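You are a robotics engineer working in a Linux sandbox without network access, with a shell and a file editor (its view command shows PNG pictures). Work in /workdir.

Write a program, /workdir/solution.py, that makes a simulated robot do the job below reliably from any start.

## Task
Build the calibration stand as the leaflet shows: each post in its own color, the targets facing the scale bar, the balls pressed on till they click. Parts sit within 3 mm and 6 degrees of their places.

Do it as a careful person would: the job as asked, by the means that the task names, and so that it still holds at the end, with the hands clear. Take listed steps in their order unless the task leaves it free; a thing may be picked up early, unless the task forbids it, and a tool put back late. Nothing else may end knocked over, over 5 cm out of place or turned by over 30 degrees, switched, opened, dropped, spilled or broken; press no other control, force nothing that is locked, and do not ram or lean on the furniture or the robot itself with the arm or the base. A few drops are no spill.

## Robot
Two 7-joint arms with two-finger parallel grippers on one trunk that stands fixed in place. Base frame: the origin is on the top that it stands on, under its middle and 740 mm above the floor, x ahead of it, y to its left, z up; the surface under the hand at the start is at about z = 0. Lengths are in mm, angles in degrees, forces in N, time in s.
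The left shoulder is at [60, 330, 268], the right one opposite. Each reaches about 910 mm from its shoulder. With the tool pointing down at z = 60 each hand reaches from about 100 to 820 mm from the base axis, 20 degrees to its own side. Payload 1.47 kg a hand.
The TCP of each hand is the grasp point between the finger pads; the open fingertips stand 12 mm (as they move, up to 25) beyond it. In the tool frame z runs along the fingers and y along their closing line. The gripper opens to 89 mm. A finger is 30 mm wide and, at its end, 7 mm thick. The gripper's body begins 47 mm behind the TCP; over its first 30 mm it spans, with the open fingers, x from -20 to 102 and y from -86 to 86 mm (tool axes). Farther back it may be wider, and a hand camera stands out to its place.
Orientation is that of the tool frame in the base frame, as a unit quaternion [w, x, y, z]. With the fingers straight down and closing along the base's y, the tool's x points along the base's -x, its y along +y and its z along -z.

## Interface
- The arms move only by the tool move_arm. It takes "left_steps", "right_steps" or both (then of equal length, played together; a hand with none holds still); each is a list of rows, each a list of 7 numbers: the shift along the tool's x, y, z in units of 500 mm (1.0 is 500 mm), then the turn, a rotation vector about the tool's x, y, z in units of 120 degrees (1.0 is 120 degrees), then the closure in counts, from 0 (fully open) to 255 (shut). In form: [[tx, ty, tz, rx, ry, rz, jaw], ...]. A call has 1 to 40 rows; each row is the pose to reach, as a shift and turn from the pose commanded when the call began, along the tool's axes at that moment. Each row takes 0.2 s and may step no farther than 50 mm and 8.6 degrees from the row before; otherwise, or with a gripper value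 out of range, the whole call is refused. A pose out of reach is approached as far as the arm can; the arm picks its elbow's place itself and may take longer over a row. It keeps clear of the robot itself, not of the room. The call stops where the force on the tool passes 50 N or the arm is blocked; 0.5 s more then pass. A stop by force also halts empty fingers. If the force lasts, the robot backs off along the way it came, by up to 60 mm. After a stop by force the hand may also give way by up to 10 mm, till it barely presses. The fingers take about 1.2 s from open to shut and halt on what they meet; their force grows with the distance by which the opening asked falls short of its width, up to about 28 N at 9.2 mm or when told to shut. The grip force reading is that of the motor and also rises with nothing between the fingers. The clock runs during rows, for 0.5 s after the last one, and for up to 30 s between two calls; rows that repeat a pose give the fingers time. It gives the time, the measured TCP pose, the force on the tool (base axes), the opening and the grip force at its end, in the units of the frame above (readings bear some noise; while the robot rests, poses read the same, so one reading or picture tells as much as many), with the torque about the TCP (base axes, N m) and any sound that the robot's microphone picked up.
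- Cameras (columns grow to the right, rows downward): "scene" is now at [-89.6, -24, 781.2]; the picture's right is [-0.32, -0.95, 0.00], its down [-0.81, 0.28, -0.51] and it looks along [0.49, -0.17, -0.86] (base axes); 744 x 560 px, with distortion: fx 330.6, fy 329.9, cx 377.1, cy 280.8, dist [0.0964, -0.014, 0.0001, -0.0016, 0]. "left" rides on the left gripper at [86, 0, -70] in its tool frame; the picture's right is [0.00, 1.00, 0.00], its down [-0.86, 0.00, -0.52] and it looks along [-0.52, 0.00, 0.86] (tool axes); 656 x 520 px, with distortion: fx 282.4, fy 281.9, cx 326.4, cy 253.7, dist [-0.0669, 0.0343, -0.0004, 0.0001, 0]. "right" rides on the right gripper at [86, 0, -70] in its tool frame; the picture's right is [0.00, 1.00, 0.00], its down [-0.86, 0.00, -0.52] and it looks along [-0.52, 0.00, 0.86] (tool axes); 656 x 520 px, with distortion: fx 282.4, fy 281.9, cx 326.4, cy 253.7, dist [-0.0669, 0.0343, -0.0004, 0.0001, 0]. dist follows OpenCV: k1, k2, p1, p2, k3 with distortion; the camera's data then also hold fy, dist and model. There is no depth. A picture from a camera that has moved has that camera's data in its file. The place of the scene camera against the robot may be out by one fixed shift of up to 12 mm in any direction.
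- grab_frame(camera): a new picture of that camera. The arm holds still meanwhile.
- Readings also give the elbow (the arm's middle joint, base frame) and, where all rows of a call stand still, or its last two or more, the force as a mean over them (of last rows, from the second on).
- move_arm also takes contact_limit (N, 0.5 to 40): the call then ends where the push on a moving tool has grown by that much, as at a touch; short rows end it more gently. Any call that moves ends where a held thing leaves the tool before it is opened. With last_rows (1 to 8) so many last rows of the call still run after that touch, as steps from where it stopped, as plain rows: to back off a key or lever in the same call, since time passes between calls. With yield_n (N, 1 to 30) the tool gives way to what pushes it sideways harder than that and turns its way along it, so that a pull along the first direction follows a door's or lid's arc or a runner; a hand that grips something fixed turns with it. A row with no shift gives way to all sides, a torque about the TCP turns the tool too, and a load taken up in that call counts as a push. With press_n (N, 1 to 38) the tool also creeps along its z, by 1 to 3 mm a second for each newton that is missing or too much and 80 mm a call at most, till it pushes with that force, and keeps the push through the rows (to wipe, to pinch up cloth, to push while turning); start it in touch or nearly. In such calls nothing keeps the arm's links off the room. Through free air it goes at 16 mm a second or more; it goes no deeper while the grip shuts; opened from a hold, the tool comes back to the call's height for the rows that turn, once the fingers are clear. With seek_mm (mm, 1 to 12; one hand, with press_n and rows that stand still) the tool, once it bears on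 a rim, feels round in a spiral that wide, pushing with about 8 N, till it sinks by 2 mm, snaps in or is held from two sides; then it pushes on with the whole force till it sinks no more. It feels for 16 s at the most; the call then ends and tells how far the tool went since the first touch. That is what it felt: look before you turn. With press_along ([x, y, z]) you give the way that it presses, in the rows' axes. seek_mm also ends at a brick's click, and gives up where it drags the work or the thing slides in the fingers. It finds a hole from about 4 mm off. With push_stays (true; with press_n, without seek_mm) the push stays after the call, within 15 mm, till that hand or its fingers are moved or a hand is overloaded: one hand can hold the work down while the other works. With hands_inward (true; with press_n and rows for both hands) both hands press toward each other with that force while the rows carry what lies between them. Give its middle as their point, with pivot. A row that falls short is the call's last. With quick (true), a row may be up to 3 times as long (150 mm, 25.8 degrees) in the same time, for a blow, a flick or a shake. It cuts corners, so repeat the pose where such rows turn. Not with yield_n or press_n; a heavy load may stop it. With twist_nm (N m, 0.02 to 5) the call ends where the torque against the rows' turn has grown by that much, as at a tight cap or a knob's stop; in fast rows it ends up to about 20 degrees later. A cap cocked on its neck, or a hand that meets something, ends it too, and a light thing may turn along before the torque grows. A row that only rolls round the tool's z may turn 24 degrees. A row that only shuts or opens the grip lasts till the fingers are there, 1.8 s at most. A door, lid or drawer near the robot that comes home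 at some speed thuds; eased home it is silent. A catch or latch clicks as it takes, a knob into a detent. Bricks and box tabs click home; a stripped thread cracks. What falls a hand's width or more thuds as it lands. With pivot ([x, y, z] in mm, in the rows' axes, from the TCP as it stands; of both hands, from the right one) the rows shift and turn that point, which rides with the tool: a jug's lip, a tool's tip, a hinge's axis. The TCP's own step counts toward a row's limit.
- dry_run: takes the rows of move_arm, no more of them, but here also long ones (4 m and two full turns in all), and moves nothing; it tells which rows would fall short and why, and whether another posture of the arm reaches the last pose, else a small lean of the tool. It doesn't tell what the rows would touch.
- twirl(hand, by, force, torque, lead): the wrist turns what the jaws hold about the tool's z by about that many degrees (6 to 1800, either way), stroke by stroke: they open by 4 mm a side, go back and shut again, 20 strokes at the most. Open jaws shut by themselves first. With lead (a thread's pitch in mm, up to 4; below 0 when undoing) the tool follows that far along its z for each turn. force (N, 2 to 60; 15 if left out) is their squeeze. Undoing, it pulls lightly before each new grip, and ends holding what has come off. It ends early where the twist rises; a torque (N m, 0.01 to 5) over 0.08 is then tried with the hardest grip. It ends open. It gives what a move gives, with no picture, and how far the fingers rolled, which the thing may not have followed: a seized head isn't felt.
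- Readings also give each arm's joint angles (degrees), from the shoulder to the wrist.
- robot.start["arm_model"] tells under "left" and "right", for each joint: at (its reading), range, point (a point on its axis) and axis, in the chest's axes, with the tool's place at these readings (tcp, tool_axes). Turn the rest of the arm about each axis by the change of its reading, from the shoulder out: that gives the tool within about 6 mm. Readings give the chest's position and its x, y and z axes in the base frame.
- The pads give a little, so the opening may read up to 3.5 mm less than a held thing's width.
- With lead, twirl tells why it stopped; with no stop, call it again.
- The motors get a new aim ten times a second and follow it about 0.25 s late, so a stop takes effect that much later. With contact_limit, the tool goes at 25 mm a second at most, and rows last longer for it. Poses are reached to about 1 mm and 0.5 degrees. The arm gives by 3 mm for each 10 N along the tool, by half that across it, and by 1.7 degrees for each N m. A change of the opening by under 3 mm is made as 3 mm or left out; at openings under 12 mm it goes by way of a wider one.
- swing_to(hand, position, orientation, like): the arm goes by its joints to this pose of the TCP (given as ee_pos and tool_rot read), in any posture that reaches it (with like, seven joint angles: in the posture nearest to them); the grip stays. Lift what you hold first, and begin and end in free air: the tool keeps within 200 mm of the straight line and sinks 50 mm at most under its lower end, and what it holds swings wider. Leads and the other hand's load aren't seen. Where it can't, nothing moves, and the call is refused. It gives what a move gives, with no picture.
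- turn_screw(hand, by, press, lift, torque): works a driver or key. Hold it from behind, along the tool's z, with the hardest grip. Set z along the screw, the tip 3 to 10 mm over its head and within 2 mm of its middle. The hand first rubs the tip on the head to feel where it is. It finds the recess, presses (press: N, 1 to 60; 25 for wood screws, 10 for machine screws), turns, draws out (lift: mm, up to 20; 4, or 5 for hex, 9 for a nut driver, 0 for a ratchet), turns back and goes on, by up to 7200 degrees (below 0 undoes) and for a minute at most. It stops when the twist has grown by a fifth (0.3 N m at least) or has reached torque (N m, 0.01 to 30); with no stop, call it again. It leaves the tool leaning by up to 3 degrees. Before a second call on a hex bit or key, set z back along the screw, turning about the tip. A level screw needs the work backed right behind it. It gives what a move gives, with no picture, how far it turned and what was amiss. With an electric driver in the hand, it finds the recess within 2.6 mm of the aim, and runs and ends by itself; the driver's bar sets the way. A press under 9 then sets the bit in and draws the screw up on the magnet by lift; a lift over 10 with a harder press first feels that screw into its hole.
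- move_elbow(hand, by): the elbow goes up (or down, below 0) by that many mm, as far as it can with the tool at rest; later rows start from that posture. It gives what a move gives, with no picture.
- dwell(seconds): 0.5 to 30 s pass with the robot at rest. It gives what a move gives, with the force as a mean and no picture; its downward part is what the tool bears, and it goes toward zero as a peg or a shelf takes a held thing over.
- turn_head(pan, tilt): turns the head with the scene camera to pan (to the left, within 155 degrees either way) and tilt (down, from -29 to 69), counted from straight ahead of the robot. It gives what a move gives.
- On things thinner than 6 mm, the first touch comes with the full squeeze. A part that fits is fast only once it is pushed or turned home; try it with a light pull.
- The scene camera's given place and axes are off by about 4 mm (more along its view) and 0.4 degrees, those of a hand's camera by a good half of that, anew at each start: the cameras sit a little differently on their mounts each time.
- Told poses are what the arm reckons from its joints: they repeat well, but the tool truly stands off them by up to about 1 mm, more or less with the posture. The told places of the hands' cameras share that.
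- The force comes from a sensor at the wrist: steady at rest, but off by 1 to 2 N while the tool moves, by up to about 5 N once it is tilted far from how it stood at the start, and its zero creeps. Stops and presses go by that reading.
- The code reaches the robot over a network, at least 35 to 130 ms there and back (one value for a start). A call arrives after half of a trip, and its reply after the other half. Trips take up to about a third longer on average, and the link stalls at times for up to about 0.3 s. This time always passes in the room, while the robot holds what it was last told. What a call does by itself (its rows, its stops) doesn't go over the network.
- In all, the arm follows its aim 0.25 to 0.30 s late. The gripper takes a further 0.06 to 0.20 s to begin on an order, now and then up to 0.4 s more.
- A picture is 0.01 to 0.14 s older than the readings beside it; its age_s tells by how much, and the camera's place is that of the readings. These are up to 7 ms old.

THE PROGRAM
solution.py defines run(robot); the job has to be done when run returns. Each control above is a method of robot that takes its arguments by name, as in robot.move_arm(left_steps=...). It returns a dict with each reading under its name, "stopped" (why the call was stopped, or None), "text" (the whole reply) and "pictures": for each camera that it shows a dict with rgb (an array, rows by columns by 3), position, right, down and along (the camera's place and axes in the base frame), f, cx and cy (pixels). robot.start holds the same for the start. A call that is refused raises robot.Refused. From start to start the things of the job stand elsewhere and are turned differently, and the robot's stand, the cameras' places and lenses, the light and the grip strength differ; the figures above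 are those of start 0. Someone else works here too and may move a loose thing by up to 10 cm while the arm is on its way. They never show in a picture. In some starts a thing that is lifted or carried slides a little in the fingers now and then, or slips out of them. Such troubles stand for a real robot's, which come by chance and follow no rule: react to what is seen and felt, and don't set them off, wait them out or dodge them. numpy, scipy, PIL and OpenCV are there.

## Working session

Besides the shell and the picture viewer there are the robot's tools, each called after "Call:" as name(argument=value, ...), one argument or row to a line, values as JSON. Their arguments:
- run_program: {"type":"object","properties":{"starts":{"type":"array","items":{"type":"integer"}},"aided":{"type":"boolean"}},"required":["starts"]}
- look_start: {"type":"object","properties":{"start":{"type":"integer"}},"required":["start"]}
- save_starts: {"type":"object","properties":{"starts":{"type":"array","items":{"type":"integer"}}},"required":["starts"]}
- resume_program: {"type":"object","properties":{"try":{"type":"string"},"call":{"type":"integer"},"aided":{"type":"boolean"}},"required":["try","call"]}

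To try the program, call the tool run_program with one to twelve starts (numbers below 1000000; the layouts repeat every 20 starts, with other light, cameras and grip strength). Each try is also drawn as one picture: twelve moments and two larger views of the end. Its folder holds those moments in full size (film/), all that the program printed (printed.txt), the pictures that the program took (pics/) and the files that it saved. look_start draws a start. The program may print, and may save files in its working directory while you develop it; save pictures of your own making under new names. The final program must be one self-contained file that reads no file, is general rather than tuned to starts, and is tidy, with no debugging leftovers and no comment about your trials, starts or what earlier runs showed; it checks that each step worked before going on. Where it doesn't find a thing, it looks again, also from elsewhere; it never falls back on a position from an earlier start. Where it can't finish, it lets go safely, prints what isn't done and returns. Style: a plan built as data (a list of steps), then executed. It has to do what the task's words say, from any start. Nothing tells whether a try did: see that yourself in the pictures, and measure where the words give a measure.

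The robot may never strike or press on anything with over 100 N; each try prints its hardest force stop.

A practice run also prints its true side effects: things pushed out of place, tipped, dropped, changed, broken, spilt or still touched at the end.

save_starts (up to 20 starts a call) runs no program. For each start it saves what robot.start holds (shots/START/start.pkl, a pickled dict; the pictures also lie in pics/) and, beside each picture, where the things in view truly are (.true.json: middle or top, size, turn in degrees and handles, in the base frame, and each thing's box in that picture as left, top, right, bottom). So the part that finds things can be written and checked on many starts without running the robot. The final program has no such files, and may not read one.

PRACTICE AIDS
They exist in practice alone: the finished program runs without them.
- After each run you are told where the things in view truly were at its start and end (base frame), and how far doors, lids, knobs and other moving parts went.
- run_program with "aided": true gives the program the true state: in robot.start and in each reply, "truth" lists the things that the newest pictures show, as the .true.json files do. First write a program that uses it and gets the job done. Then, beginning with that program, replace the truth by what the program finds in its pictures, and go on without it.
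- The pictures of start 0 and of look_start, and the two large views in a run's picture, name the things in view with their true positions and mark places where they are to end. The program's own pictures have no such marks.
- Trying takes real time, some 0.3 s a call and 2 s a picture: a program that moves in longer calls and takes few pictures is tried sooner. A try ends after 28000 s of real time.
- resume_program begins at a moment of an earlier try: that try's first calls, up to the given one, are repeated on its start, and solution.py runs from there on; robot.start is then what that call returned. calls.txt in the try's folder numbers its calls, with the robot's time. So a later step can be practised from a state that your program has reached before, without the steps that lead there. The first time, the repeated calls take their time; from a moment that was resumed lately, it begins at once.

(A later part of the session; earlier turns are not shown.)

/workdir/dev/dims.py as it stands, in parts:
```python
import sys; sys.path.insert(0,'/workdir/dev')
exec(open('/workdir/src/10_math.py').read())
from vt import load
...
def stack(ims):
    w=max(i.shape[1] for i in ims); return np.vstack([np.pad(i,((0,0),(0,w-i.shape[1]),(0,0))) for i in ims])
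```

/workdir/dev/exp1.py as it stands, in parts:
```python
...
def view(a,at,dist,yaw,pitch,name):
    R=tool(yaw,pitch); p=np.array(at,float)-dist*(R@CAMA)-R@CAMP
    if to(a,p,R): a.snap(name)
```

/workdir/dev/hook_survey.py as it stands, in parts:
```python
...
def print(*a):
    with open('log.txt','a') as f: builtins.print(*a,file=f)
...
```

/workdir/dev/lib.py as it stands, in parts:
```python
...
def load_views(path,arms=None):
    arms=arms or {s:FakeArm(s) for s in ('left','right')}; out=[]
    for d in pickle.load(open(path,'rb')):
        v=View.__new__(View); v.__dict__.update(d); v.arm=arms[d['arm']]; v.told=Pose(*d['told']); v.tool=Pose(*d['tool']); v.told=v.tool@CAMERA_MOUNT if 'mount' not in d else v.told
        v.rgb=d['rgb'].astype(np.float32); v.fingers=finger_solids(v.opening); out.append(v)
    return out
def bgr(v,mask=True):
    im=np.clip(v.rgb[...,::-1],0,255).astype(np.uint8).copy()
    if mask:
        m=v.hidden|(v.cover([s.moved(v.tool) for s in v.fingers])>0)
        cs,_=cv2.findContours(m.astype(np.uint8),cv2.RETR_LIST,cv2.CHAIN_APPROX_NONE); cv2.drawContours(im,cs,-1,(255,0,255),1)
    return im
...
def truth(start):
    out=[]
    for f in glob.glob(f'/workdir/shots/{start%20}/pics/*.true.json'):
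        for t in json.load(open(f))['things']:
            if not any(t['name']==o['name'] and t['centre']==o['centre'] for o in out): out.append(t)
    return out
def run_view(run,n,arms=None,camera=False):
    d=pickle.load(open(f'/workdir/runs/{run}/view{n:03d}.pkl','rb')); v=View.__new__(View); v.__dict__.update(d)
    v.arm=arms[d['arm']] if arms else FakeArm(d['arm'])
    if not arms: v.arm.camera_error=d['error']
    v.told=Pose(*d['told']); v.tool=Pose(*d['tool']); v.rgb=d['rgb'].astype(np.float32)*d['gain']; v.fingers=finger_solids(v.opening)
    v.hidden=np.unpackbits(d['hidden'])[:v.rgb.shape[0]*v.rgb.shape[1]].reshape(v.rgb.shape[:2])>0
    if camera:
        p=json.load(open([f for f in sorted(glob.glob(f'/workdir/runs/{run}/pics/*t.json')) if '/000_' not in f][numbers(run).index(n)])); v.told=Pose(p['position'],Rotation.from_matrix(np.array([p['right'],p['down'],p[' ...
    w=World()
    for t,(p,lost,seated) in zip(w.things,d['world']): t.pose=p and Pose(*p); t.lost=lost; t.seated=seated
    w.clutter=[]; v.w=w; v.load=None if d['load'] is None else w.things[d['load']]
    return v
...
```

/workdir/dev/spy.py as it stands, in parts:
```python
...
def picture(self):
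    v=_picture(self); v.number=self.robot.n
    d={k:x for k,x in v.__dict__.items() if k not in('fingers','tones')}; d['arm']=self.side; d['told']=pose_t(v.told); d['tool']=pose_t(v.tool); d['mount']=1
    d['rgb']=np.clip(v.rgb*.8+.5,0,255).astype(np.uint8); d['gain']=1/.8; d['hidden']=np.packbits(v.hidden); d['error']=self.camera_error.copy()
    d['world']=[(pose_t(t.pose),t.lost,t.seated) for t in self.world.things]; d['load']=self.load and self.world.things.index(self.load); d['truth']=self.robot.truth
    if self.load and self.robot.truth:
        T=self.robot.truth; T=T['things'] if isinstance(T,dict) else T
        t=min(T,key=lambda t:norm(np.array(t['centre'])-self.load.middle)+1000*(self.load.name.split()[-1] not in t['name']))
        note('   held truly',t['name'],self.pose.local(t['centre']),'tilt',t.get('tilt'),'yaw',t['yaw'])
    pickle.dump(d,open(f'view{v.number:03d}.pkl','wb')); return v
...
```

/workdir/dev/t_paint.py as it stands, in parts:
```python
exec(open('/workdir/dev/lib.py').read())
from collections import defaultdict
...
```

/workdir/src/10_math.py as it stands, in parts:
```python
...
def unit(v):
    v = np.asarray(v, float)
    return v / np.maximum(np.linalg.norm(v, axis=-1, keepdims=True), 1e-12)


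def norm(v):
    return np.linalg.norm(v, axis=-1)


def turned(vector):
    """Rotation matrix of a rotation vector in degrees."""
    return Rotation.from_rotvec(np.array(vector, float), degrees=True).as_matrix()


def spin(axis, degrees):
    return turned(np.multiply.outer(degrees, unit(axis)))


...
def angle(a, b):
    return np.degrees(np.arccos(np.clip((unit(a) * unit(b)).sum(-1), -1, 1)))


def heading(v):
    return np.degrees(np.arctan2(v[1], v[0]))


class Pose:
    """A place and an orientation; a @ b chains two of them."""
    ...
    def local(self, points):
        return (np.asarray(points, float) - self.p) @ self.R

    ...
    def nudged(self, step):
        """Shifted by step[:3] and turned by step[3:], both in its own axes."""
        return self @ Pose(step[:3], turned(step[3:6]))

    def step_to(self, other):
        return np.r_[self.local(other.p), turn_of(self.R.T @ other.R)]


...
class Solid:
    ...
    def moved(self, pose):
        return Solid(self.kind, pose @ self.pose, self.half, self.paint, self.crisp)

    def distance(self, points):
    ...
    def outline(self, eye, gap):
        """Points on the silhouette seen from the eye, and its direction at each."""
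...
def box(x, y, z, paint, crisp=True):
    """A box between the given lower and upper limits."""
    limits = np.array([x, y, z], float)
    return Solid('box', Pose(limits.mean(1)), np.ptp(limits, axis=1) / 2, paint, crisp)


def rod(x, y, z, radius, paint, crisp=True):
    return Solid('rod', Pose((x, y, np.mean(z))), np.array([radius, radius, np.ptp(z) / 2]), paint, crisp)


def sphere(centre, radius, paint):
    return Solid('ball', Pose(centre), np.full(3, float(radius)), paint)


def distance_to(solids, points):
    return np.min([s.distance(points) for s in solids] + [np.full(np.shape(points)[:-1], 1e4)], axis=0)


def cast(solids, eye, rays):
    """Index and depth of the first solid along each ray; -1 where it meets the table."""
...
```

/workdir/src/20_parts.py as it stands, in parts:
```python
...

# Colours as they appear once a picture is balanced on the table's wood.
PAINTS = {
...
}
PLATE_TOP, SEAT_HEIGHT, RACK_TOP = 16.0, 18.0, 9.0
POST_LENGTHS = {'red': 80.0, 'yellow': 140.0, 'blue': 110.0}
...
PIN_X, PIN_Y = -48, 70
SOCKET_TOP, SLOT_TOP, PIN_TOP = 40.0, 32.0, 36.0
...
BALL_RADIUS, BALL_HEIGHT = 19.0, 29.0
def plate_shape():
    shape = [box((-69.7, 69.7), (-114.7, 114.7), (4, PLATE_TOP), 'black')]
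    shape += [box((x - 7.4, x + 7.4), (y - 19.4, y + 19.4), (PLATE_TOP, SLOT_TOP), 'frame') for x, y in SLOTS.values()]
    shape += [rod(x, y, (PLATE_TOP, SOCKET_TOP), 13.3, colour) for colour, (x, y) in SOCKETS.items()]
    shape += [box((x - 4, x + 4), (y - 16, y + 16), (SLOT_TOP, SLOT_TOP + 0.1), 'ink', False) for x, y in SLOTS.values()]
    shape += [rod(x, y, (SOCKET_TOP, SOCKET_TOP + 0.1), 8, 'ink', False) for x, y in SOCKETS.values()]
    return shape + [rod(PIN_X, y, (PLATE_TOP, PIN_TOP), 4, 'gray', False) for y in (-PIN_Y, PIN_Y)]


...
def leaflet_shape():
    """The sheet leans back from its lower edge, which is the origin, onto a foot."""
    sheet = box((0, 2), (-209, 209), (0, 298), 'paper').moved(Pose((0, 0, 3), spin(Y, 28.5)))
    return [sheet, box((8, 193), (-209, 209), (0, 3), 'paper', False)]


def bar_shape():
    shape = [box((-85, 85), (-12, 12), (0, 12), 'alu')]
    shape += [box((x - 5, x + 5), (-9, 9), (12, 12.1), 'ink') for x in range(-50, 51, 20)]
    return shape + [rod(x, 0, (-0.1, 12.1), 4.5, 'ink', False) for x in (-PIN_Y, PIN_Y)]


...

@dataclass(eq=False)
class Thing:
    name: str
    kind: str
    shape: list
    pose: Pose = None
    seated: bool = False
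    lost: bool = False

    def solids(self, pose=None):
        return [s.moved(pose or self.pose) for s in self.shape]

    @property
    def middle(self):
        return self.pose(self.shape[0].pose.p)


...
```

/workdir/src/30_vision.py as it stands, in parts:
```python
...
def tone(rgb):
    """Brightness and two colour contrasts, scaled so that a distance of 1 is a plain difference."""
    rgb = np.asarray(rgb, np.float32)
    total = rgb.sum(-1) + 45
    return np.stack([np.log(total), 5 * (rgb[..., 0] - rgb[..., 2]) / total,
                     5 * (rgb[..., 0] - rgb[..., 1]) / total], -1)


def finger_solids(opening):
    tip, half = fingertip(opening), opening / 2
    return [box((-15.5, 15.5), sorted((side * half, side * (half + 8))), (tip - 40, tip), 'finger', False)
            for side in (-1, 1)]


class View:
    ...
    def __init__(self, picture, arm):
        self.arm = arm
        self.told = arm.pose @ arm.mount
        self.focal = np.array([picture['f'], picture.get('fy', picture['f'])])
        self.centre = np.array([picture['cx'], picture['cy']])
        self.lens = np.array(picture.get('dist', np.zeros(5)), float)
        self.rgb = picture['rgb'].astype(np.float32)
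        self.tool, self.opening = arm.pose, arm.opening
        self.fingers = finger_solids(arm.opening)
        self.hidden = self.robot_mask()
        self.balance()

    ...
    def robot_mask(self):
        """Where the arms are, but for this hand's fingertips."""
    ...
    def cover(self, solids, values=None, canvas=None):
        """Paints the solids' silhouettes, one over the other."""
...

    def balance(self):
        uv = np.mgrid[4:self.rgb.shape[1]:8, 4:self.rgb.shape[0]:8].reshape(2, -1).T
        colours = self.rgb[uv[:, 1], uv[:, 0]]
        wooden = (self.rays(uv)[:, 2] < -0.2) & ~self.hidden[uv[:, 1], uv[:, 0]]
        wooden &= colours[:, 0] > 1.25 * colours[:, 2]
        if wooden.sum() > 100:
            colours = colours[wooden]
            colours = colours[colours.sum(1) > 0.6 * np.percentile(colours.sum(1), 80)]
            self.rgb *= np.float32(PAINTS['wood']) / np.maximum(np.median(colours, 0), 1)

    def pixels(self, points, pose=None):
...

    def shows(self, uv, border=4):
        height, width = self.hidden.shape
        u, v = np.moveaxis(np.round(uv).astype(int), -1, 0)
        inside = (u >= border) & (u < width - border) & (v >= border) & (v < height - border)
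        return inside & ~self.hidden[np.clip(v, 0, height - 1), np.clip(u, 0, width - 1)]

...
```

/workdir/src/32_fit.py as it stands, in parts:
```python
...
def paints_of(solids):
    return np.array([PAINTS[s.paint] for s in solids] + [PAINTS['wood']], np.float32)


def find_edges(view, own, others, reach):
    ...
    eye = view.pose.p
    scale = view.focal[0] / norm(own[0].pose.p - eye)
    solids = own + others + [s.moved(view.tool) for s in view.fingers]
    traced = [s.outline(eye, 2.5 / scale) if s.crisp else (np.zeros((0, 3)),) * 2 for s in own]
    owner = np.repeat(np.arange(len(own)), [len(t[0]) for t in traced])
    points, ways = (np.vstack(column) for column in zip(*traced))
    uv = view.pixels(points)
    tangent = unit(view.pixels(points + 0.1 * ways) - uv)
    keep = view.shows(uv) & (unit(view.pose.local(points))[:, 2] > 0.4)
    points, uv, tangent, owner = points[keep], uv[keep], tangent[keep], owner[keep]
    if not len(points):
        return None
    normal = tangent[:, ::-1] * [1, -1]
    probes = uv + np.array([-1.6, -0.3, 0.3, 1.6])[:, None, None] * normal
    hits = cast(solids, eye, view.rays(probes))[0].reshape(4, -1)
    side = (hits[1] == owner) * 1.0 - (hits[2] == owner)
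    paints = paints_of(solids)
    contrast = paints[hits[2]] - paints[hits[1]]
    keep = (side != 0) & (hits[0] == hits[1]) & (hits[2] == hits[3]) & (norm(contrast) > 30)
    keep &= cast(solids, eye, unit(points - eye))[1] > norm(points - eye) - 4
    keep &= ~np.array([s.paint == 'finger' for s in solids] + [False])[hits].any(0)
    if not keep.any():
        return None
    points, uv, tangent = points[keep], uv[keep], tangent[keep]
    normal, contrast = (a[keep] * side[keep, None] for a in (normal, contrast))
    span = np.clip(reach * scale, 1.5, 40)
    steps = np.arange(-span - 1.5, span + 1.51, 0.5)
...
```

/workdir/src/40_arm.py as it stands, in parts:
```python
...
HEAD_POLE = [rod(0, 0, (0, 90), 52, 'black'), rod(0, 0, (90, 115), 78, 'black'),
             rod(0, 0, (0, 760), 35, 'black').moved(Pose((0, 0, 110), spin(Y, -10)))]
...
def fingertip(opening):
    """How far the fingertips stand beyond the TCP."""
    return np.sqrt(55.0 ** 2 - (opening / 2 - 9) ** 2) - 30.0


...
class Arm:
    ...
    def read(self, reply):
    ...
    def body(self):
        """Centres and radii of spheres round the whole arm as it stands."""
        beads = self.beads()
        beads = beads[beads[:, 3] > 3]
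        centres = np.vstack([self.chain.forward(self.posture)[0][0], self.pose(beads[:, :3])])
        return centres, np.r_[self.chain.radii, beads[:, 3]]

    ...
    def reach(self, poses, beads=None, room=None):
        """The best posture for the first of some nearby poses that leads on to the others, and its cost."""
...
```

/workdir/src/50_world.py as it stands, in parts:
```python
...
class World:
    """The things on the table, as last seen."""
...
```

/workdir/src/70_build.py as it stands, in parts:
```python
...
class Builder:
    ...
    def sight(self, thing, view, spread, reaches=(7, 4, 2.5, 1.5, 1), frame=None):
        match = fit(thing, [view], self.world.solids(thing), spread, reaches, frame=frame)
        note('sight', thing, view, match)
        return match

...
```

View /workdir/v/a.png

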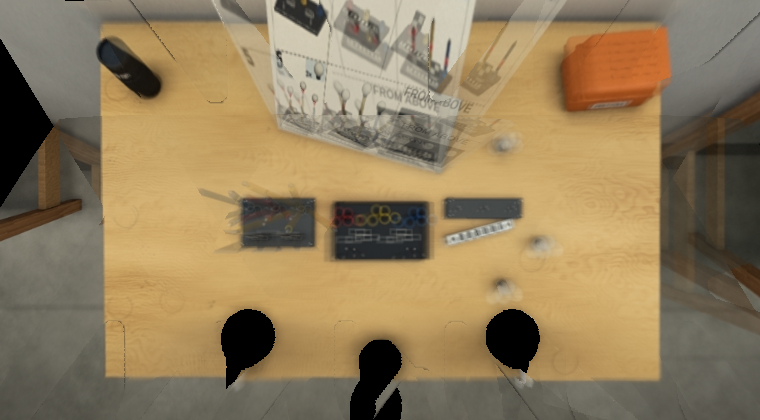

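```bash
cd /workdir && python3 - <<'E'
s=open('src/20_parts.py').read()
a=s.index("# Colours as they"); b=s.index("PLATE_TOP, SEAT")
s=s[:a]+'''# Colours as they appear once a picture is balanced on the table's wood, with their factors in shade and in light.
PAINTS = {
    'wood': ((200, 165, 105), 0.4, 1.2), 'black': ((36, 38, 39), 0.5, 1.35), 'slate': ((66, 68, 68), 0.55, 1.25),
    'holder': ((60, 61, 59), 0.5, 2.0), 'frame': ((110, 110, 106), 0.35, 1.7), 'gray': ((90, 88, 82), 0.55, 1.6),
    'steel': ((110, 105, 95), 0.2, 2.3), 'alu': ((200, 202, 198), 0.5, 1.3), 'white': ((198, 194, 182), 0.5, 1.3),
    'paper': ((170, 163, 150), 0.7, 1.45), 'ink': ((36, 33, 29), 0.4, 1.8), 'print': ((185, 177, 160), 0.15, 1.3),
    'red': ((100, 16, 15), 0.4, 2.2), 'yellow': ((140, 100, 15), 0.45, 1.7), 'blue': ((20, 48, 80), 0.45, 2.3),
    'orange': ((200, 100, 45), 0.45, 1.3), 'finger': ((40, 37, 32), 0.3, 2.0),
}
'''+s[b:]
s=s.replace("rod(PIN_X, y, (PLATE_TOP, PIN_TOP), 4, 'gray', False)","rod(PIN_X, y, (PLATE_TOP, PIN_TOP), 4, 'steel', False)")
s=s.replace("(0, 298), 'paper')","(0, 298), 'print')").replace("(0, 3), 'paper', False)","(0, 3), 'print', False)")
s=s.replace('''def bar_shape():''','''def case_shape():
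    return [box((-75, 75), (-100, 100), (0, 66), 'orange')]


def lens_shape():
    return [rod(0, 0, (0, 79), 33, 'ink')]


def bar_shape():''')
s=s.replace('''@dataclass(eq=False)
class Thing:''','''# How each kind of part can rest: what is up in its own frame, and the height of its origin above the floor.
TIPPED = spin(Y, 68) @ Z
RESTS = {'bar': [(Z, 0), (-Z, 12), (Y, 12), (-Y, 12)], 'target': [(Z, 0), (X, 3), (-X, 3)],
         'post': [(Z, 0), (X, 7)], 'ball': [(Z, BALL_HEIGHT), (TIPPED, BALL_RADIUS)]}
ROUND = ('post', 'ball')


@dataclass(eq=False)
class Thing:''')
s=s.replace("    lost: bool = False\n","    lost: bool = True\n")
open('src/20_parts.py','w').write(s)

s=open('src/10_math.py').read()
s=s.replace('''def heading(v):''','''def onto(a, b):
    """The least turn that takes direction a to direction b."""
    axis = np.cross(a, b)
    return spin(axis if norm(axis) > 1e-9 else np.cross(a, (0.6, 0.8, 0.1)), angle(a, b))


def directions(count):
    """Unit vectors spread evenly over the sphere."""
    z, turn = (np.arange(count) + 0.5) / count * 2 - 1, np.arange(count) * np.pi * (3 - 5 ** 0.5)
    return np.c_[np.sqrt(1 - z * z) * np.cos(turn), np.sqrt(1 - z * z) * np.sin(turn), z]


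def heading(v):''')
s=s.replace('''    def step_to(self, other):''','''    def swung(self, R, about):
        """Turned by R, given in the outer frame, about a point."""
        return Pose(about + R @ (self.p - about), R @ self.R)

    def step_to(self, other):''')
open('src/10_math.py','w').write(s)

s=open('src/30_vision.py').read()
s=s.replace('''def finger_solids(''','''def unlikeness(rgb, paint):
    """How far colours are from a paint, in whatever light it may lie."""
    colour, shade, light = PAINTS[paint]
    lit = np.clip(rgb.sum(-1) / sum(colour), shade, light)[..., None] * np.float32(colour)
    return norm((tone(rgb) - tone(lit)) * np.float32([1.4, 1, 1]))


def finger_solids(''')
a=s.index("        self.hidden = self.robot_mask()"); b=s.index("    def balance(self)")
s=s[:a]+'''        self.robot_range = self.trace_robot()
        self.balance()

    @property
    def pose(self):
        return self.told.nudged(self.arm.camera_error)

    def trace_robot(self):
        """For each pixel, how far away the robot is in it; this hand's fingertips are left out."""
        tip, half, pose = fingertip(self.opening), self.opening / 2, self.pose
        hand = [box((-20, 28), (-50, 50), (-60, -43), 'white')]
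        hand += [box((-17, 17), sorted((side * (half + 2), side * (half + 24))), (tip - 62, tip - 34), 'finger')
                 for side in (-1, 1)]
        hand += [box((-10, 10), sorted((side * (half + 10), side * (half + 43))), (tip - 85, tip - 46), 'finger')
                 for side in (-1, 1)]
        solids = [s.moved(self.tool) for s in hand] + HEAD_POLE
        for arm in (self.arm, self.arm.other):
            centres, radii = arm.body()
            count = (arm.chain.links <= 4).sum() if arm is self.arm else len(radii)
            solids += [sphere(c, r + 6, 'white') for c, r in zip(centres[:count], radii) if c[2] > r]
            solids.append(rod(*arm.chain.shoulder[:2], (0, 12), 67, 'white'))
        ranges = np.full(self.rgb.shape[:2], np.inf, np.float32)
        for solid in sorted(solids, key=lambda s: -s.distance(pose.p)):
            points = solid.outline(pose.p, max(2.0, solid.half.max() / 12))[0]
            points = points[unit(pose.local(points))[:, 2] > 0.3]
            if len(points) > 2:
                hull = cv2.convexHull(np.round(self.pixels(points, pose)).astype(np.int32))
                cv2.fillConvexPoly(ranges, hull, float(solid.distance(pose.p)))
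        return ranges

'''+s[b:]
s=s.replace("& ~self.hidden[uv[:, 1], uv[:, 0]]","& np.isinf(self.robot_range[uv[:, 1], uv[:, 0]])")
s=s.replace("np.float32(PAINTS['wood'])","np.float32(PAINTS['wood'][0])")
a=s.index("    def shows(self")
s=s[:a]+'''    def shows(self, points, border=4):
        """Whether points are in the picture and not behind the robot."""
        height, width = self.robot_range.shape
        u, v = np.moveaxis(np.round(self.pixels(points)).astype(int), -1, 0)
        inside = (u >= border) & (u < width - border) & (v >= border) & (v < height - border)
        return inside & (norm(points - self.pose.p) < self.robot_range[v * inside, u * inside])

    def sample(self, uv):
        uv = uv.astype(np.float32)
        return cv2.remap(self.rgb, uv[..., 0], uv[..., 1], cv2.INTER_LINEAR, borderMode=cv2.BORDER_REPLICATE)
'''
open('src/30_vision.py','w').write(s)

s=open('src/32_fit.py').read()
s=s.replace("[PAINTS[s.paint] for s in solids] + [PAINTS['wood']]","[PAINTS[s.paint][0] for s in solids] + [PAINTS['wood'][0]]")
s=s.replace("keep = view.shows(uv) & (unit(view.pose.local(points))[:, 2] > 0.4)","keep = view.shows(points)")
s=s.replace("(norm(contrast) > 30)","(norm(contrast) > 25)")
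open('src/32_fit.py','w').write(s)

s=open('dev/lib.py').read()
s=s.replace("v.fingers=finger_solids(v.opening); out.append(v)","v.fingers=finger_solids(v.opening); v.robot_range=np.where(v.hidden,0,np.inf).astype(np.float32); out.append(v)")
s=s.replace("    v.hidden=np.unpackbits(d['hidden'])[:v.rgb.shape[0]*v.rgb.shape[1]].reshape(v.rgb.shape[:2])>0\n","""    if 'hidden' in d: v.robot_range=np.where(np.unpackbits(d['hidden'])[:v.rgb.shape[0]*v.rgb.shape[1]].reshape(v.rgb.shape[:2])>0,0,np.inf)
    else: v.robot_range=np.where(d['robot_range']==255,np.inf,d['robot_range']*4.).astype(np.float32)
""")
s=s.replace("    for t,(p,lost,seated) in zip(w.things,d['world']): t.pose=p and Pose(*p); t.lost=lost; t.seated=seated","    for t,(p,lost,seated) in zip(w.things,d['world']): t.pose=p and Pose(*p); t.lost=lost or not p; t.seated=seated")
s=s.replace("def bgr(v,mask=True)","def bgr(v,mask=False)").replace("m=v.hidden|(v.cover([s.moved(v.tool) for s in v.fingers])>0)","m=np.isfinite(v.robot_range)")
open('dev/lib.py','w').write(s)
s=open('dev/spy.py').read()
s=s.replace("d['hidden']=np.packbits(v.hidden)","d['robot_range']=np.clip(np.nan_to_num(v.robot_range/4,posinf=255),0,255).astype(np.uint8)")
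open('dev/spy.py','w').write(s)
E
cat > src/34_find.py <<'E'


# ---------------------------------------------------------------- finding things anywhere

PAINT_NAMES = list(PAINTS)
BACKDROP = len(PAINT_NAMES)
OUTLOOKS = directions(90)


class Evidence:
    """Where a view shows a paint that the known things don't account for. It works at half the resolution."""

    def __init__(self, view, solids, table):
        self.view, self.pose = view, view.pose
        height, width = self.size = tuple(n // 2 for n in view.rgb.shape[:2])
        self.rgb = cv2.resize(view.rgb[:2 * height, :2 * width], (width, height), interpolation=cv2.INTER_AREA)
        self.rays = view.rays(np.mgrid[:height, :width][::-1].reshape(2, -1).T * 2 + 0.5)
        self.depth = cast([], self.pose.p, self.rays)[1].reshape(self.size)
        self.blind = table.distance(self.pose.p + self.rays * self.depth.reshape(-1, 1)).reshape(self.size) > 1
        self.unlike = {'wood': unlikeness(self.rgb, 'wood')}
        self.oddness = np.minimum(self.unlike['wood'], 0.8)
        self.add(solids + [s.moved(view.tool) for s in view.fingers])

    def unlike_paint(self, paint):
        if paint not in self.unlike:
            self.unlike[paint] = unlikeness(self.rgb, paint)
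        return self.unlike[paint]

    def add(self, solids):
        """Takes more solids as known."""
        index, depth = (a.reshape(self.size) for a in cast(solids, self.pose.p, self.rays))
        front = (index >= 0) & (depth < self.depth)
        self.depth = np.where(front, depth, self.depth)
        self.blind &= ~front
        for paint in {solids[i].paint for i in np.unique(index[front])}:
            area = front & np.isin(index, [i for i, s in enumerate(solids) if s.paint == paint])
            area = cv2.dilate(area.astype(np.uint8), np.ones((3, 3))) > 0
            self.oddness[area] = np.minimum(self.oddness, self.unlike_paint(paint))[area]
            self.blind |= area & (paint in ('print', 'finger'))
        robot = np.isfinite(self.view.robot_range[:2 * self.size[0]:2, :2 * self.size[1]:2])
        self.reach = np.where(self.blind | robot, 0, self.depth + 5)
        self.maps, self.ready = np.zeros((BACKDROP + 1, *self.size), np.float32), {BACKDROP}
        self.maps[BACKDROP] = np.clip((0.35 - self.oddness) / 0.2, -1, 1)

    def votes(self, points, paints):
        """For each point, how much its pixel speaks for a paint (-1 to 1), and whether it is in sight."""
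        for paint in set(np.unique(paints)) - self.ready:
            self.maps[paint] = np.clip((self.oddness - self.unlike_paint(PAINT_NAMES[paint])) / 0.35, -1, 1)
            self.ready.add(paint)
        u, v = np.moveaxis(np.floor(self.view.pixels(points, self.pose) / 2 + 0.25).astype(int), -1, 0)
        seen = (u >= 0) & (u < self.size[1]) & (v >= 0) & (v < self.size[0])
        u, v = u * seen, v * seen
        seen &= norm(points - self.pose.p) < self.reach[v, u]
        return self.maps[paints, v, u] * seen, seen


def make_probes(shape, count=64):
    """For each outlook on a shape: points spread over its paints and just beside it, and the paint due at each."""
    random, lift = np.random.default_rng(0), Pose((0, 0, 1e4))
    solids, margin = [s.moved(lift) for s in shape], 5 + shape[0].half.max() / 15
    cloud = np.vstack([s.pose(random.uniform(-1, 1, (300 + 1500 * (s is solids[0]), 3)) * (s.half + margin))
                       for s in solids])
    gaps = distance_to(solids, cloud)
    cloud, gaps = cloud[gaps < margin], gaps[gaps < margin]
    codes = np.array([PAINT_NAMES.index(s.paint) for s in solids] + [BACKDROP])
    points, paints = [], []
    for outlook in OUTLOOKS:
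        eye = solids[0].pose.p + 900 * outlook
        rays = unit(cloud - eye)
        index, depth = cast(solids, eye, rays)
        due = codes[index]
        spots = np.where(index[:, None] < 0, cloud, eye + rays * depth[:, None])
        chance = np.where(index < 0, 0, np.bincount(due)[due] ** -0.5)
        beside = (index < 0) * (gaps / margin) ** 2
        chance = 0.72 * chance / chance.sum() + 0.28 * beside / beside.sum()
        order = np.argsort(due, kind='stable')
        chosen = order[np.searchsorted(np.cumsum(chance[order]), (np.arange(count) + 0.5) / count)]
        points.append(lift.local(spots[chosen]))
        paints.append(due[chosen])
    return np.array(points), np.array(paints)


def likeness(thing, R, middles, evidence):
    """How well the views bear out each of many poses of a thing, given by axes and middle; 1 is the best."""
    if thing.probes is None:
        thing.probes = make_probes(thing.shape)
    points, paints = thing.probes
    total, seen = 0.0, 0.0
    for item in evidence:
        outlook = (np.einsum('nij,ni->nj', R, item.pose.p - middles) @ OUTLOOKS.T).argmax(1)
        spots = (points[outlook] - thing.shape[0].pose.p) @ R.transpose(0, 2, 1) + middles[:, None]
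        votes, shown = item.votes(spots, paints[outlook])
        total, seen = total + votes.mean(1), seen + shown.mean(1)
    return total / (seen + 0.1 + 0.05 * len(evidence))


def rough_poses(thing, evidence, window, guesses, random, count=4):
    """The likeliest poses of a thing in a window of the table, by random search on the paints alone."""
    middle, size, loose = thing.shape[0].pose.p, thing.shape[0].half.max(), thing.kind in RESTS
    gap = 8 if loose else 15
    heights = np.arange(3.0, 62, gap) if loose else [middle[2]]
    grid = np.stack(np.meshgrid(np.arange(*window[0], gap), np.arange(*window[1], gap), heights), -1).reshape(-1, 3)
    codes = np.array([[PAINT_NAMES.index(paint)] for paint in {s.paint for s in thing.shape if s.crisp}])
    votes = [item.votes(grid, codes) for item in evidence]
    chance = sum(v.max(0) for v, _ in votes) / (sum(seen for _, seen in votes) + 0.5)
    chance = np.maximum(chance - 0.1, 1e-4) ** 3
    tilts = np.array([onto(up, Z) for up, _ in RESTS.get(thing.kind, [(Z, 0)])])
    middles = grid[random.choice(len(grid), 3000, p=chance / chance.sum())]
    R = spin(Z, random.uniform(0, 360, 3000)) @ tilts[random.integers(len(tilts), size=3000)]
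    middles = np.vstack([middles, *[pose(middle) for pose in guesses]])
    R = np.concatenate([R, *[pose.R[None] for pose in guesses]])
    scores = likeness(thing, R, middles, evidence)

    def leaders(count, apart):
        chosen = []
        for i in np.argsort(-scores):
            near = norm(middles[chosen] - middles[i]) < apart
            if len(chosen) == count:
                break
            if not (near & (np.abs(R[chosen] - R[i]).max((1, 2)) < 0.5)).any() and near.sum() < 6:
                chosen.append(i)
        return R[chosen], middles[chosen], scores[chosen]

    for kept, scale in zip((60, 60, 40, 40, 30, 20, 20, 15, 12, 12), np.geomspace(1, 0.12, 10)):
        R, middles, scores = leaders(kept, 0.5 * size + 10)
        broods = (len(scores), 1000 // len(scores))
        width = scale * random.uniform(0.1, 1, (*broods, 1))
        shifts = random.normal(size=(*broods, 3)) * width * (6 + 0.25 * size) * [1, 1, 0.4 * loose]
        turns = random.normal(size=(*broods, 3)) * width * (30 + 600 / size) * [0.6 * loose, 0.6 * loose, 1]
        shifts[:, 0] = turns[:, 0] = 0
        R, middles = turned(turns.reshape(-1, 3)).reshape(*broods, 3, 3) @ R[:, None], middles[:, None] + shifts
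        scores = likeness(thing, R.reshape(-1, 3, 3), middles.reshape(-1, 3), evidence).reshape(broods)
        best = np.arange(len(scores)), scores.argmax(1)
        R, middles, scores = R[best], middles[best], scores[best]
    return [Pose(at - axes @ middle, axes) for axes, at, score in zip(*leaders(count, 0.5 * size + 10))
            if score > 0.5 * scores.max() > 0.05]


def twins(thing, pose):
    """A pose and those that are easily mistaken for it."""
    middle = np.mean([s.pose.p for s in thing.shape[:1]], 0)
    flips = {'bar': [spin(X, 90), spin(X, 180), spin(X, 270)], 'post': [spin(X, 180)],
             'target': [spin(Z, 180), spin(X, 90), spin(X, 180), spin(X, 270), spin(Y, 180)]}.get(thing.kind, [spin(Z, 180)])
    return [pose] + [pose @ Pose(middle - R @ middle, R) for R in flips]
E
python3 - <<'E'
s=open('/workdir/src/20_parts.py').read()
s=s.replace("    lost: bool = True\n","    lost: bool = True\n    probes: tuple = None\n")
open('/workdir/src/20_parts.py','w').write(s)
E
cat > dev/t_find0.py <<'E'
exec(open('/workdir/dev/lib.py').read())
st=int(sys.argv[1]); V=load_views(f'runs/006_start{st}/views.pkl')[2:]
T=truth(st); c=[t for t in T if 'plate' in t['name']][0]['centre']
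table=box((-45,c[0]+515),(c[1]-690,c[1]+690),(-50,0),'wood'); win=((-40,c[0]+515),(c[1]-690,c[1]+690))
t=time.time(); E=[Evidence(v,[],table) for v in V]; print('ev',time.time()-t)
w=World(); rnd=np.random.default_rng(0)
for t_ in T: print(t_['name'],t_['centre'],t_['yaw'],end='; ')
print()
for th in w.things[:4]+[Thing('case','case',case_shape()),Thing('lens','lens',lens_shape())]+w.parts:
    t=time.time(); P=rough_poses(th,E,win,[],rnd); t1=time.time()-t
    sc=lambda p:likeness(th,p.R[None],p(th.shape[0].pose.p)[None],E)[0]
    print(th.name,round(t1,2),*[f'{p(th.shape[0].pose.p).round()} {p.R[:,2].round(1)} {heading(p.R[:,0]):.0f} {sc(p):.2f} |' for p in P[:3]])
    if P:
        th.pose=P[0]
        for e in E: e.add(th.solids())
E
python3 dev/t_find0.py 17
```

```text
ev 0.3096432685852051
blue post [280.0, 315.0, 64.0] -90.0; red post [280.0, 255.0, 49.0] -90.0; yellow post [280.0, 195.0, 79.0] -90.0; checkered target [210.0, 295.0, 43.0] -90.0; checkered target [210.0, 215.0, 43.0] -90.0; scale bar [222.0, -299.0, 6.0] -79.0; white ball [63.0, -151.0, 24.0] -17.0; white ball [93.0, -219.0, 24.0] 109.0; white ball [300.0, -186.0, 33.0] 74.0; leaflet [556.0, -11.0, 133.0] -71.0; camera lens [590.0, 580.0, 40.0] -90.0; calibration plate [225.0, 0.0, 20.0] -90.0; 
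leaflet 1.13 [536. -19. 133.] [0. 0. 1.] 18 0.84 | [582.  -1. 133.] [0. 0. 1.] -161 0.76 | [614.   4. 133.] [0. 0. 1.] -14 0.69 |
plate 1.68 [224.  -0.  10.] [0. 0. 1.] -1 0.46 | [228.  -4.  10.] [0. 0. 1.] 180 0.35 | [ -11. -337.   10.] [0. 0. 1.] -85 0.34 |
rack 1.39 [243. 253.   5.] [0. 0. 1.] 2 0.64 | [244. 253.   5.] [0. 0. 1.] -179 0.61 | [258. 221.   5.] [0. 0. 1.] 96 0.33 |
peg strip 1.19 [ 278. -258.    5.] [0. 0. 1.] 0 0.70 | [ 280. -256.    5.] [0. 0. 1.] -177 0.69 | [652. 652.   5.] [0. 0. 1.] -47 0.49 |
case 1.2 [ 600. -557.   33.] [0. 0. 1.] -172 0.77 | [ 595. -560.   33.] [0. 0. 1.] 1 0.71 | [ 624. -605.   33.] [0. 0. 1.] 52 0.61 |
lens 1.13 [597. 593.  40.] [0. 0. 1.] 20 0.63 | [590. 578.  40.] [0. 0. 1.] -177 0.62 | [597. 593.  40.] [0. 0. 1.] -81 0.62 |
scale bar 1.35 [ 233. -360.  -14.] [ 0.9  0.3 -0.2] 107 0.68 | [ 219. -302.    4.] [-1.  -0.2  0.1] 102 0.62 | [ 222. -297.    5.] [ 0.8  0.2 -0.6] 96 0.61 |
red post 1.4
yellow post 1.44 [280. 196.  69.] [ 0. -0.  1.] 129 0.29 | [279. 195.  62.] [-0.  0.  1.] 38 0.27 | [281. 194.  68.] [-0.  0.  1.] -122 0.23 |
blue post 1.1
target 1.34 [ 213. -252.    7.] [ 0.2 -1.   0.1] -174 0.62 | [ 211. -243.   -2.] [-0.2  0.1  1. ] 3 0.58 | [ 107. -211.   58.] [0.1 0.1 1. ] 38 0.56 |
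target 1.24 [ 234. -357.    5.] [0.1 0.4 0.9] 2 0.54 | [ 107. -220.   48.] [-0.9 -0.4 -0.1] 134 0.54 | [ 111. -227.   49.] [ 0.8 -0.4  0.3] -168 0.53 |
ball 1.34 [ 299. -187.   36.] [-0.1  0.1  1. ] 23 0.69 | [ 300. -188.   35.] [ 0.1 -0.   1. ] -87 0.69 | [ 300. -187.   40.] [0.  0.1 1. ] 147 0.67 |
ball 1.12 [  67. -151.   35.] [0.8 0.2 0.6] 164 0.63 | [  96. -220.   34.] [0.7 0.4 0.6] 179 0.56 | [ 122. -214.   57.] [0.6 0.3 0.7] 152 0.56 |
ball 1.08 [  95. -220.   36.] [0.7 0.4 0.6] -172 0.59 | [ 103. -219.   46.] [0.8 0.3 0.5] -99 0.58 | [ 115. -218.   58.] [0.5 0.6 0.6] -23 0.56 |
```

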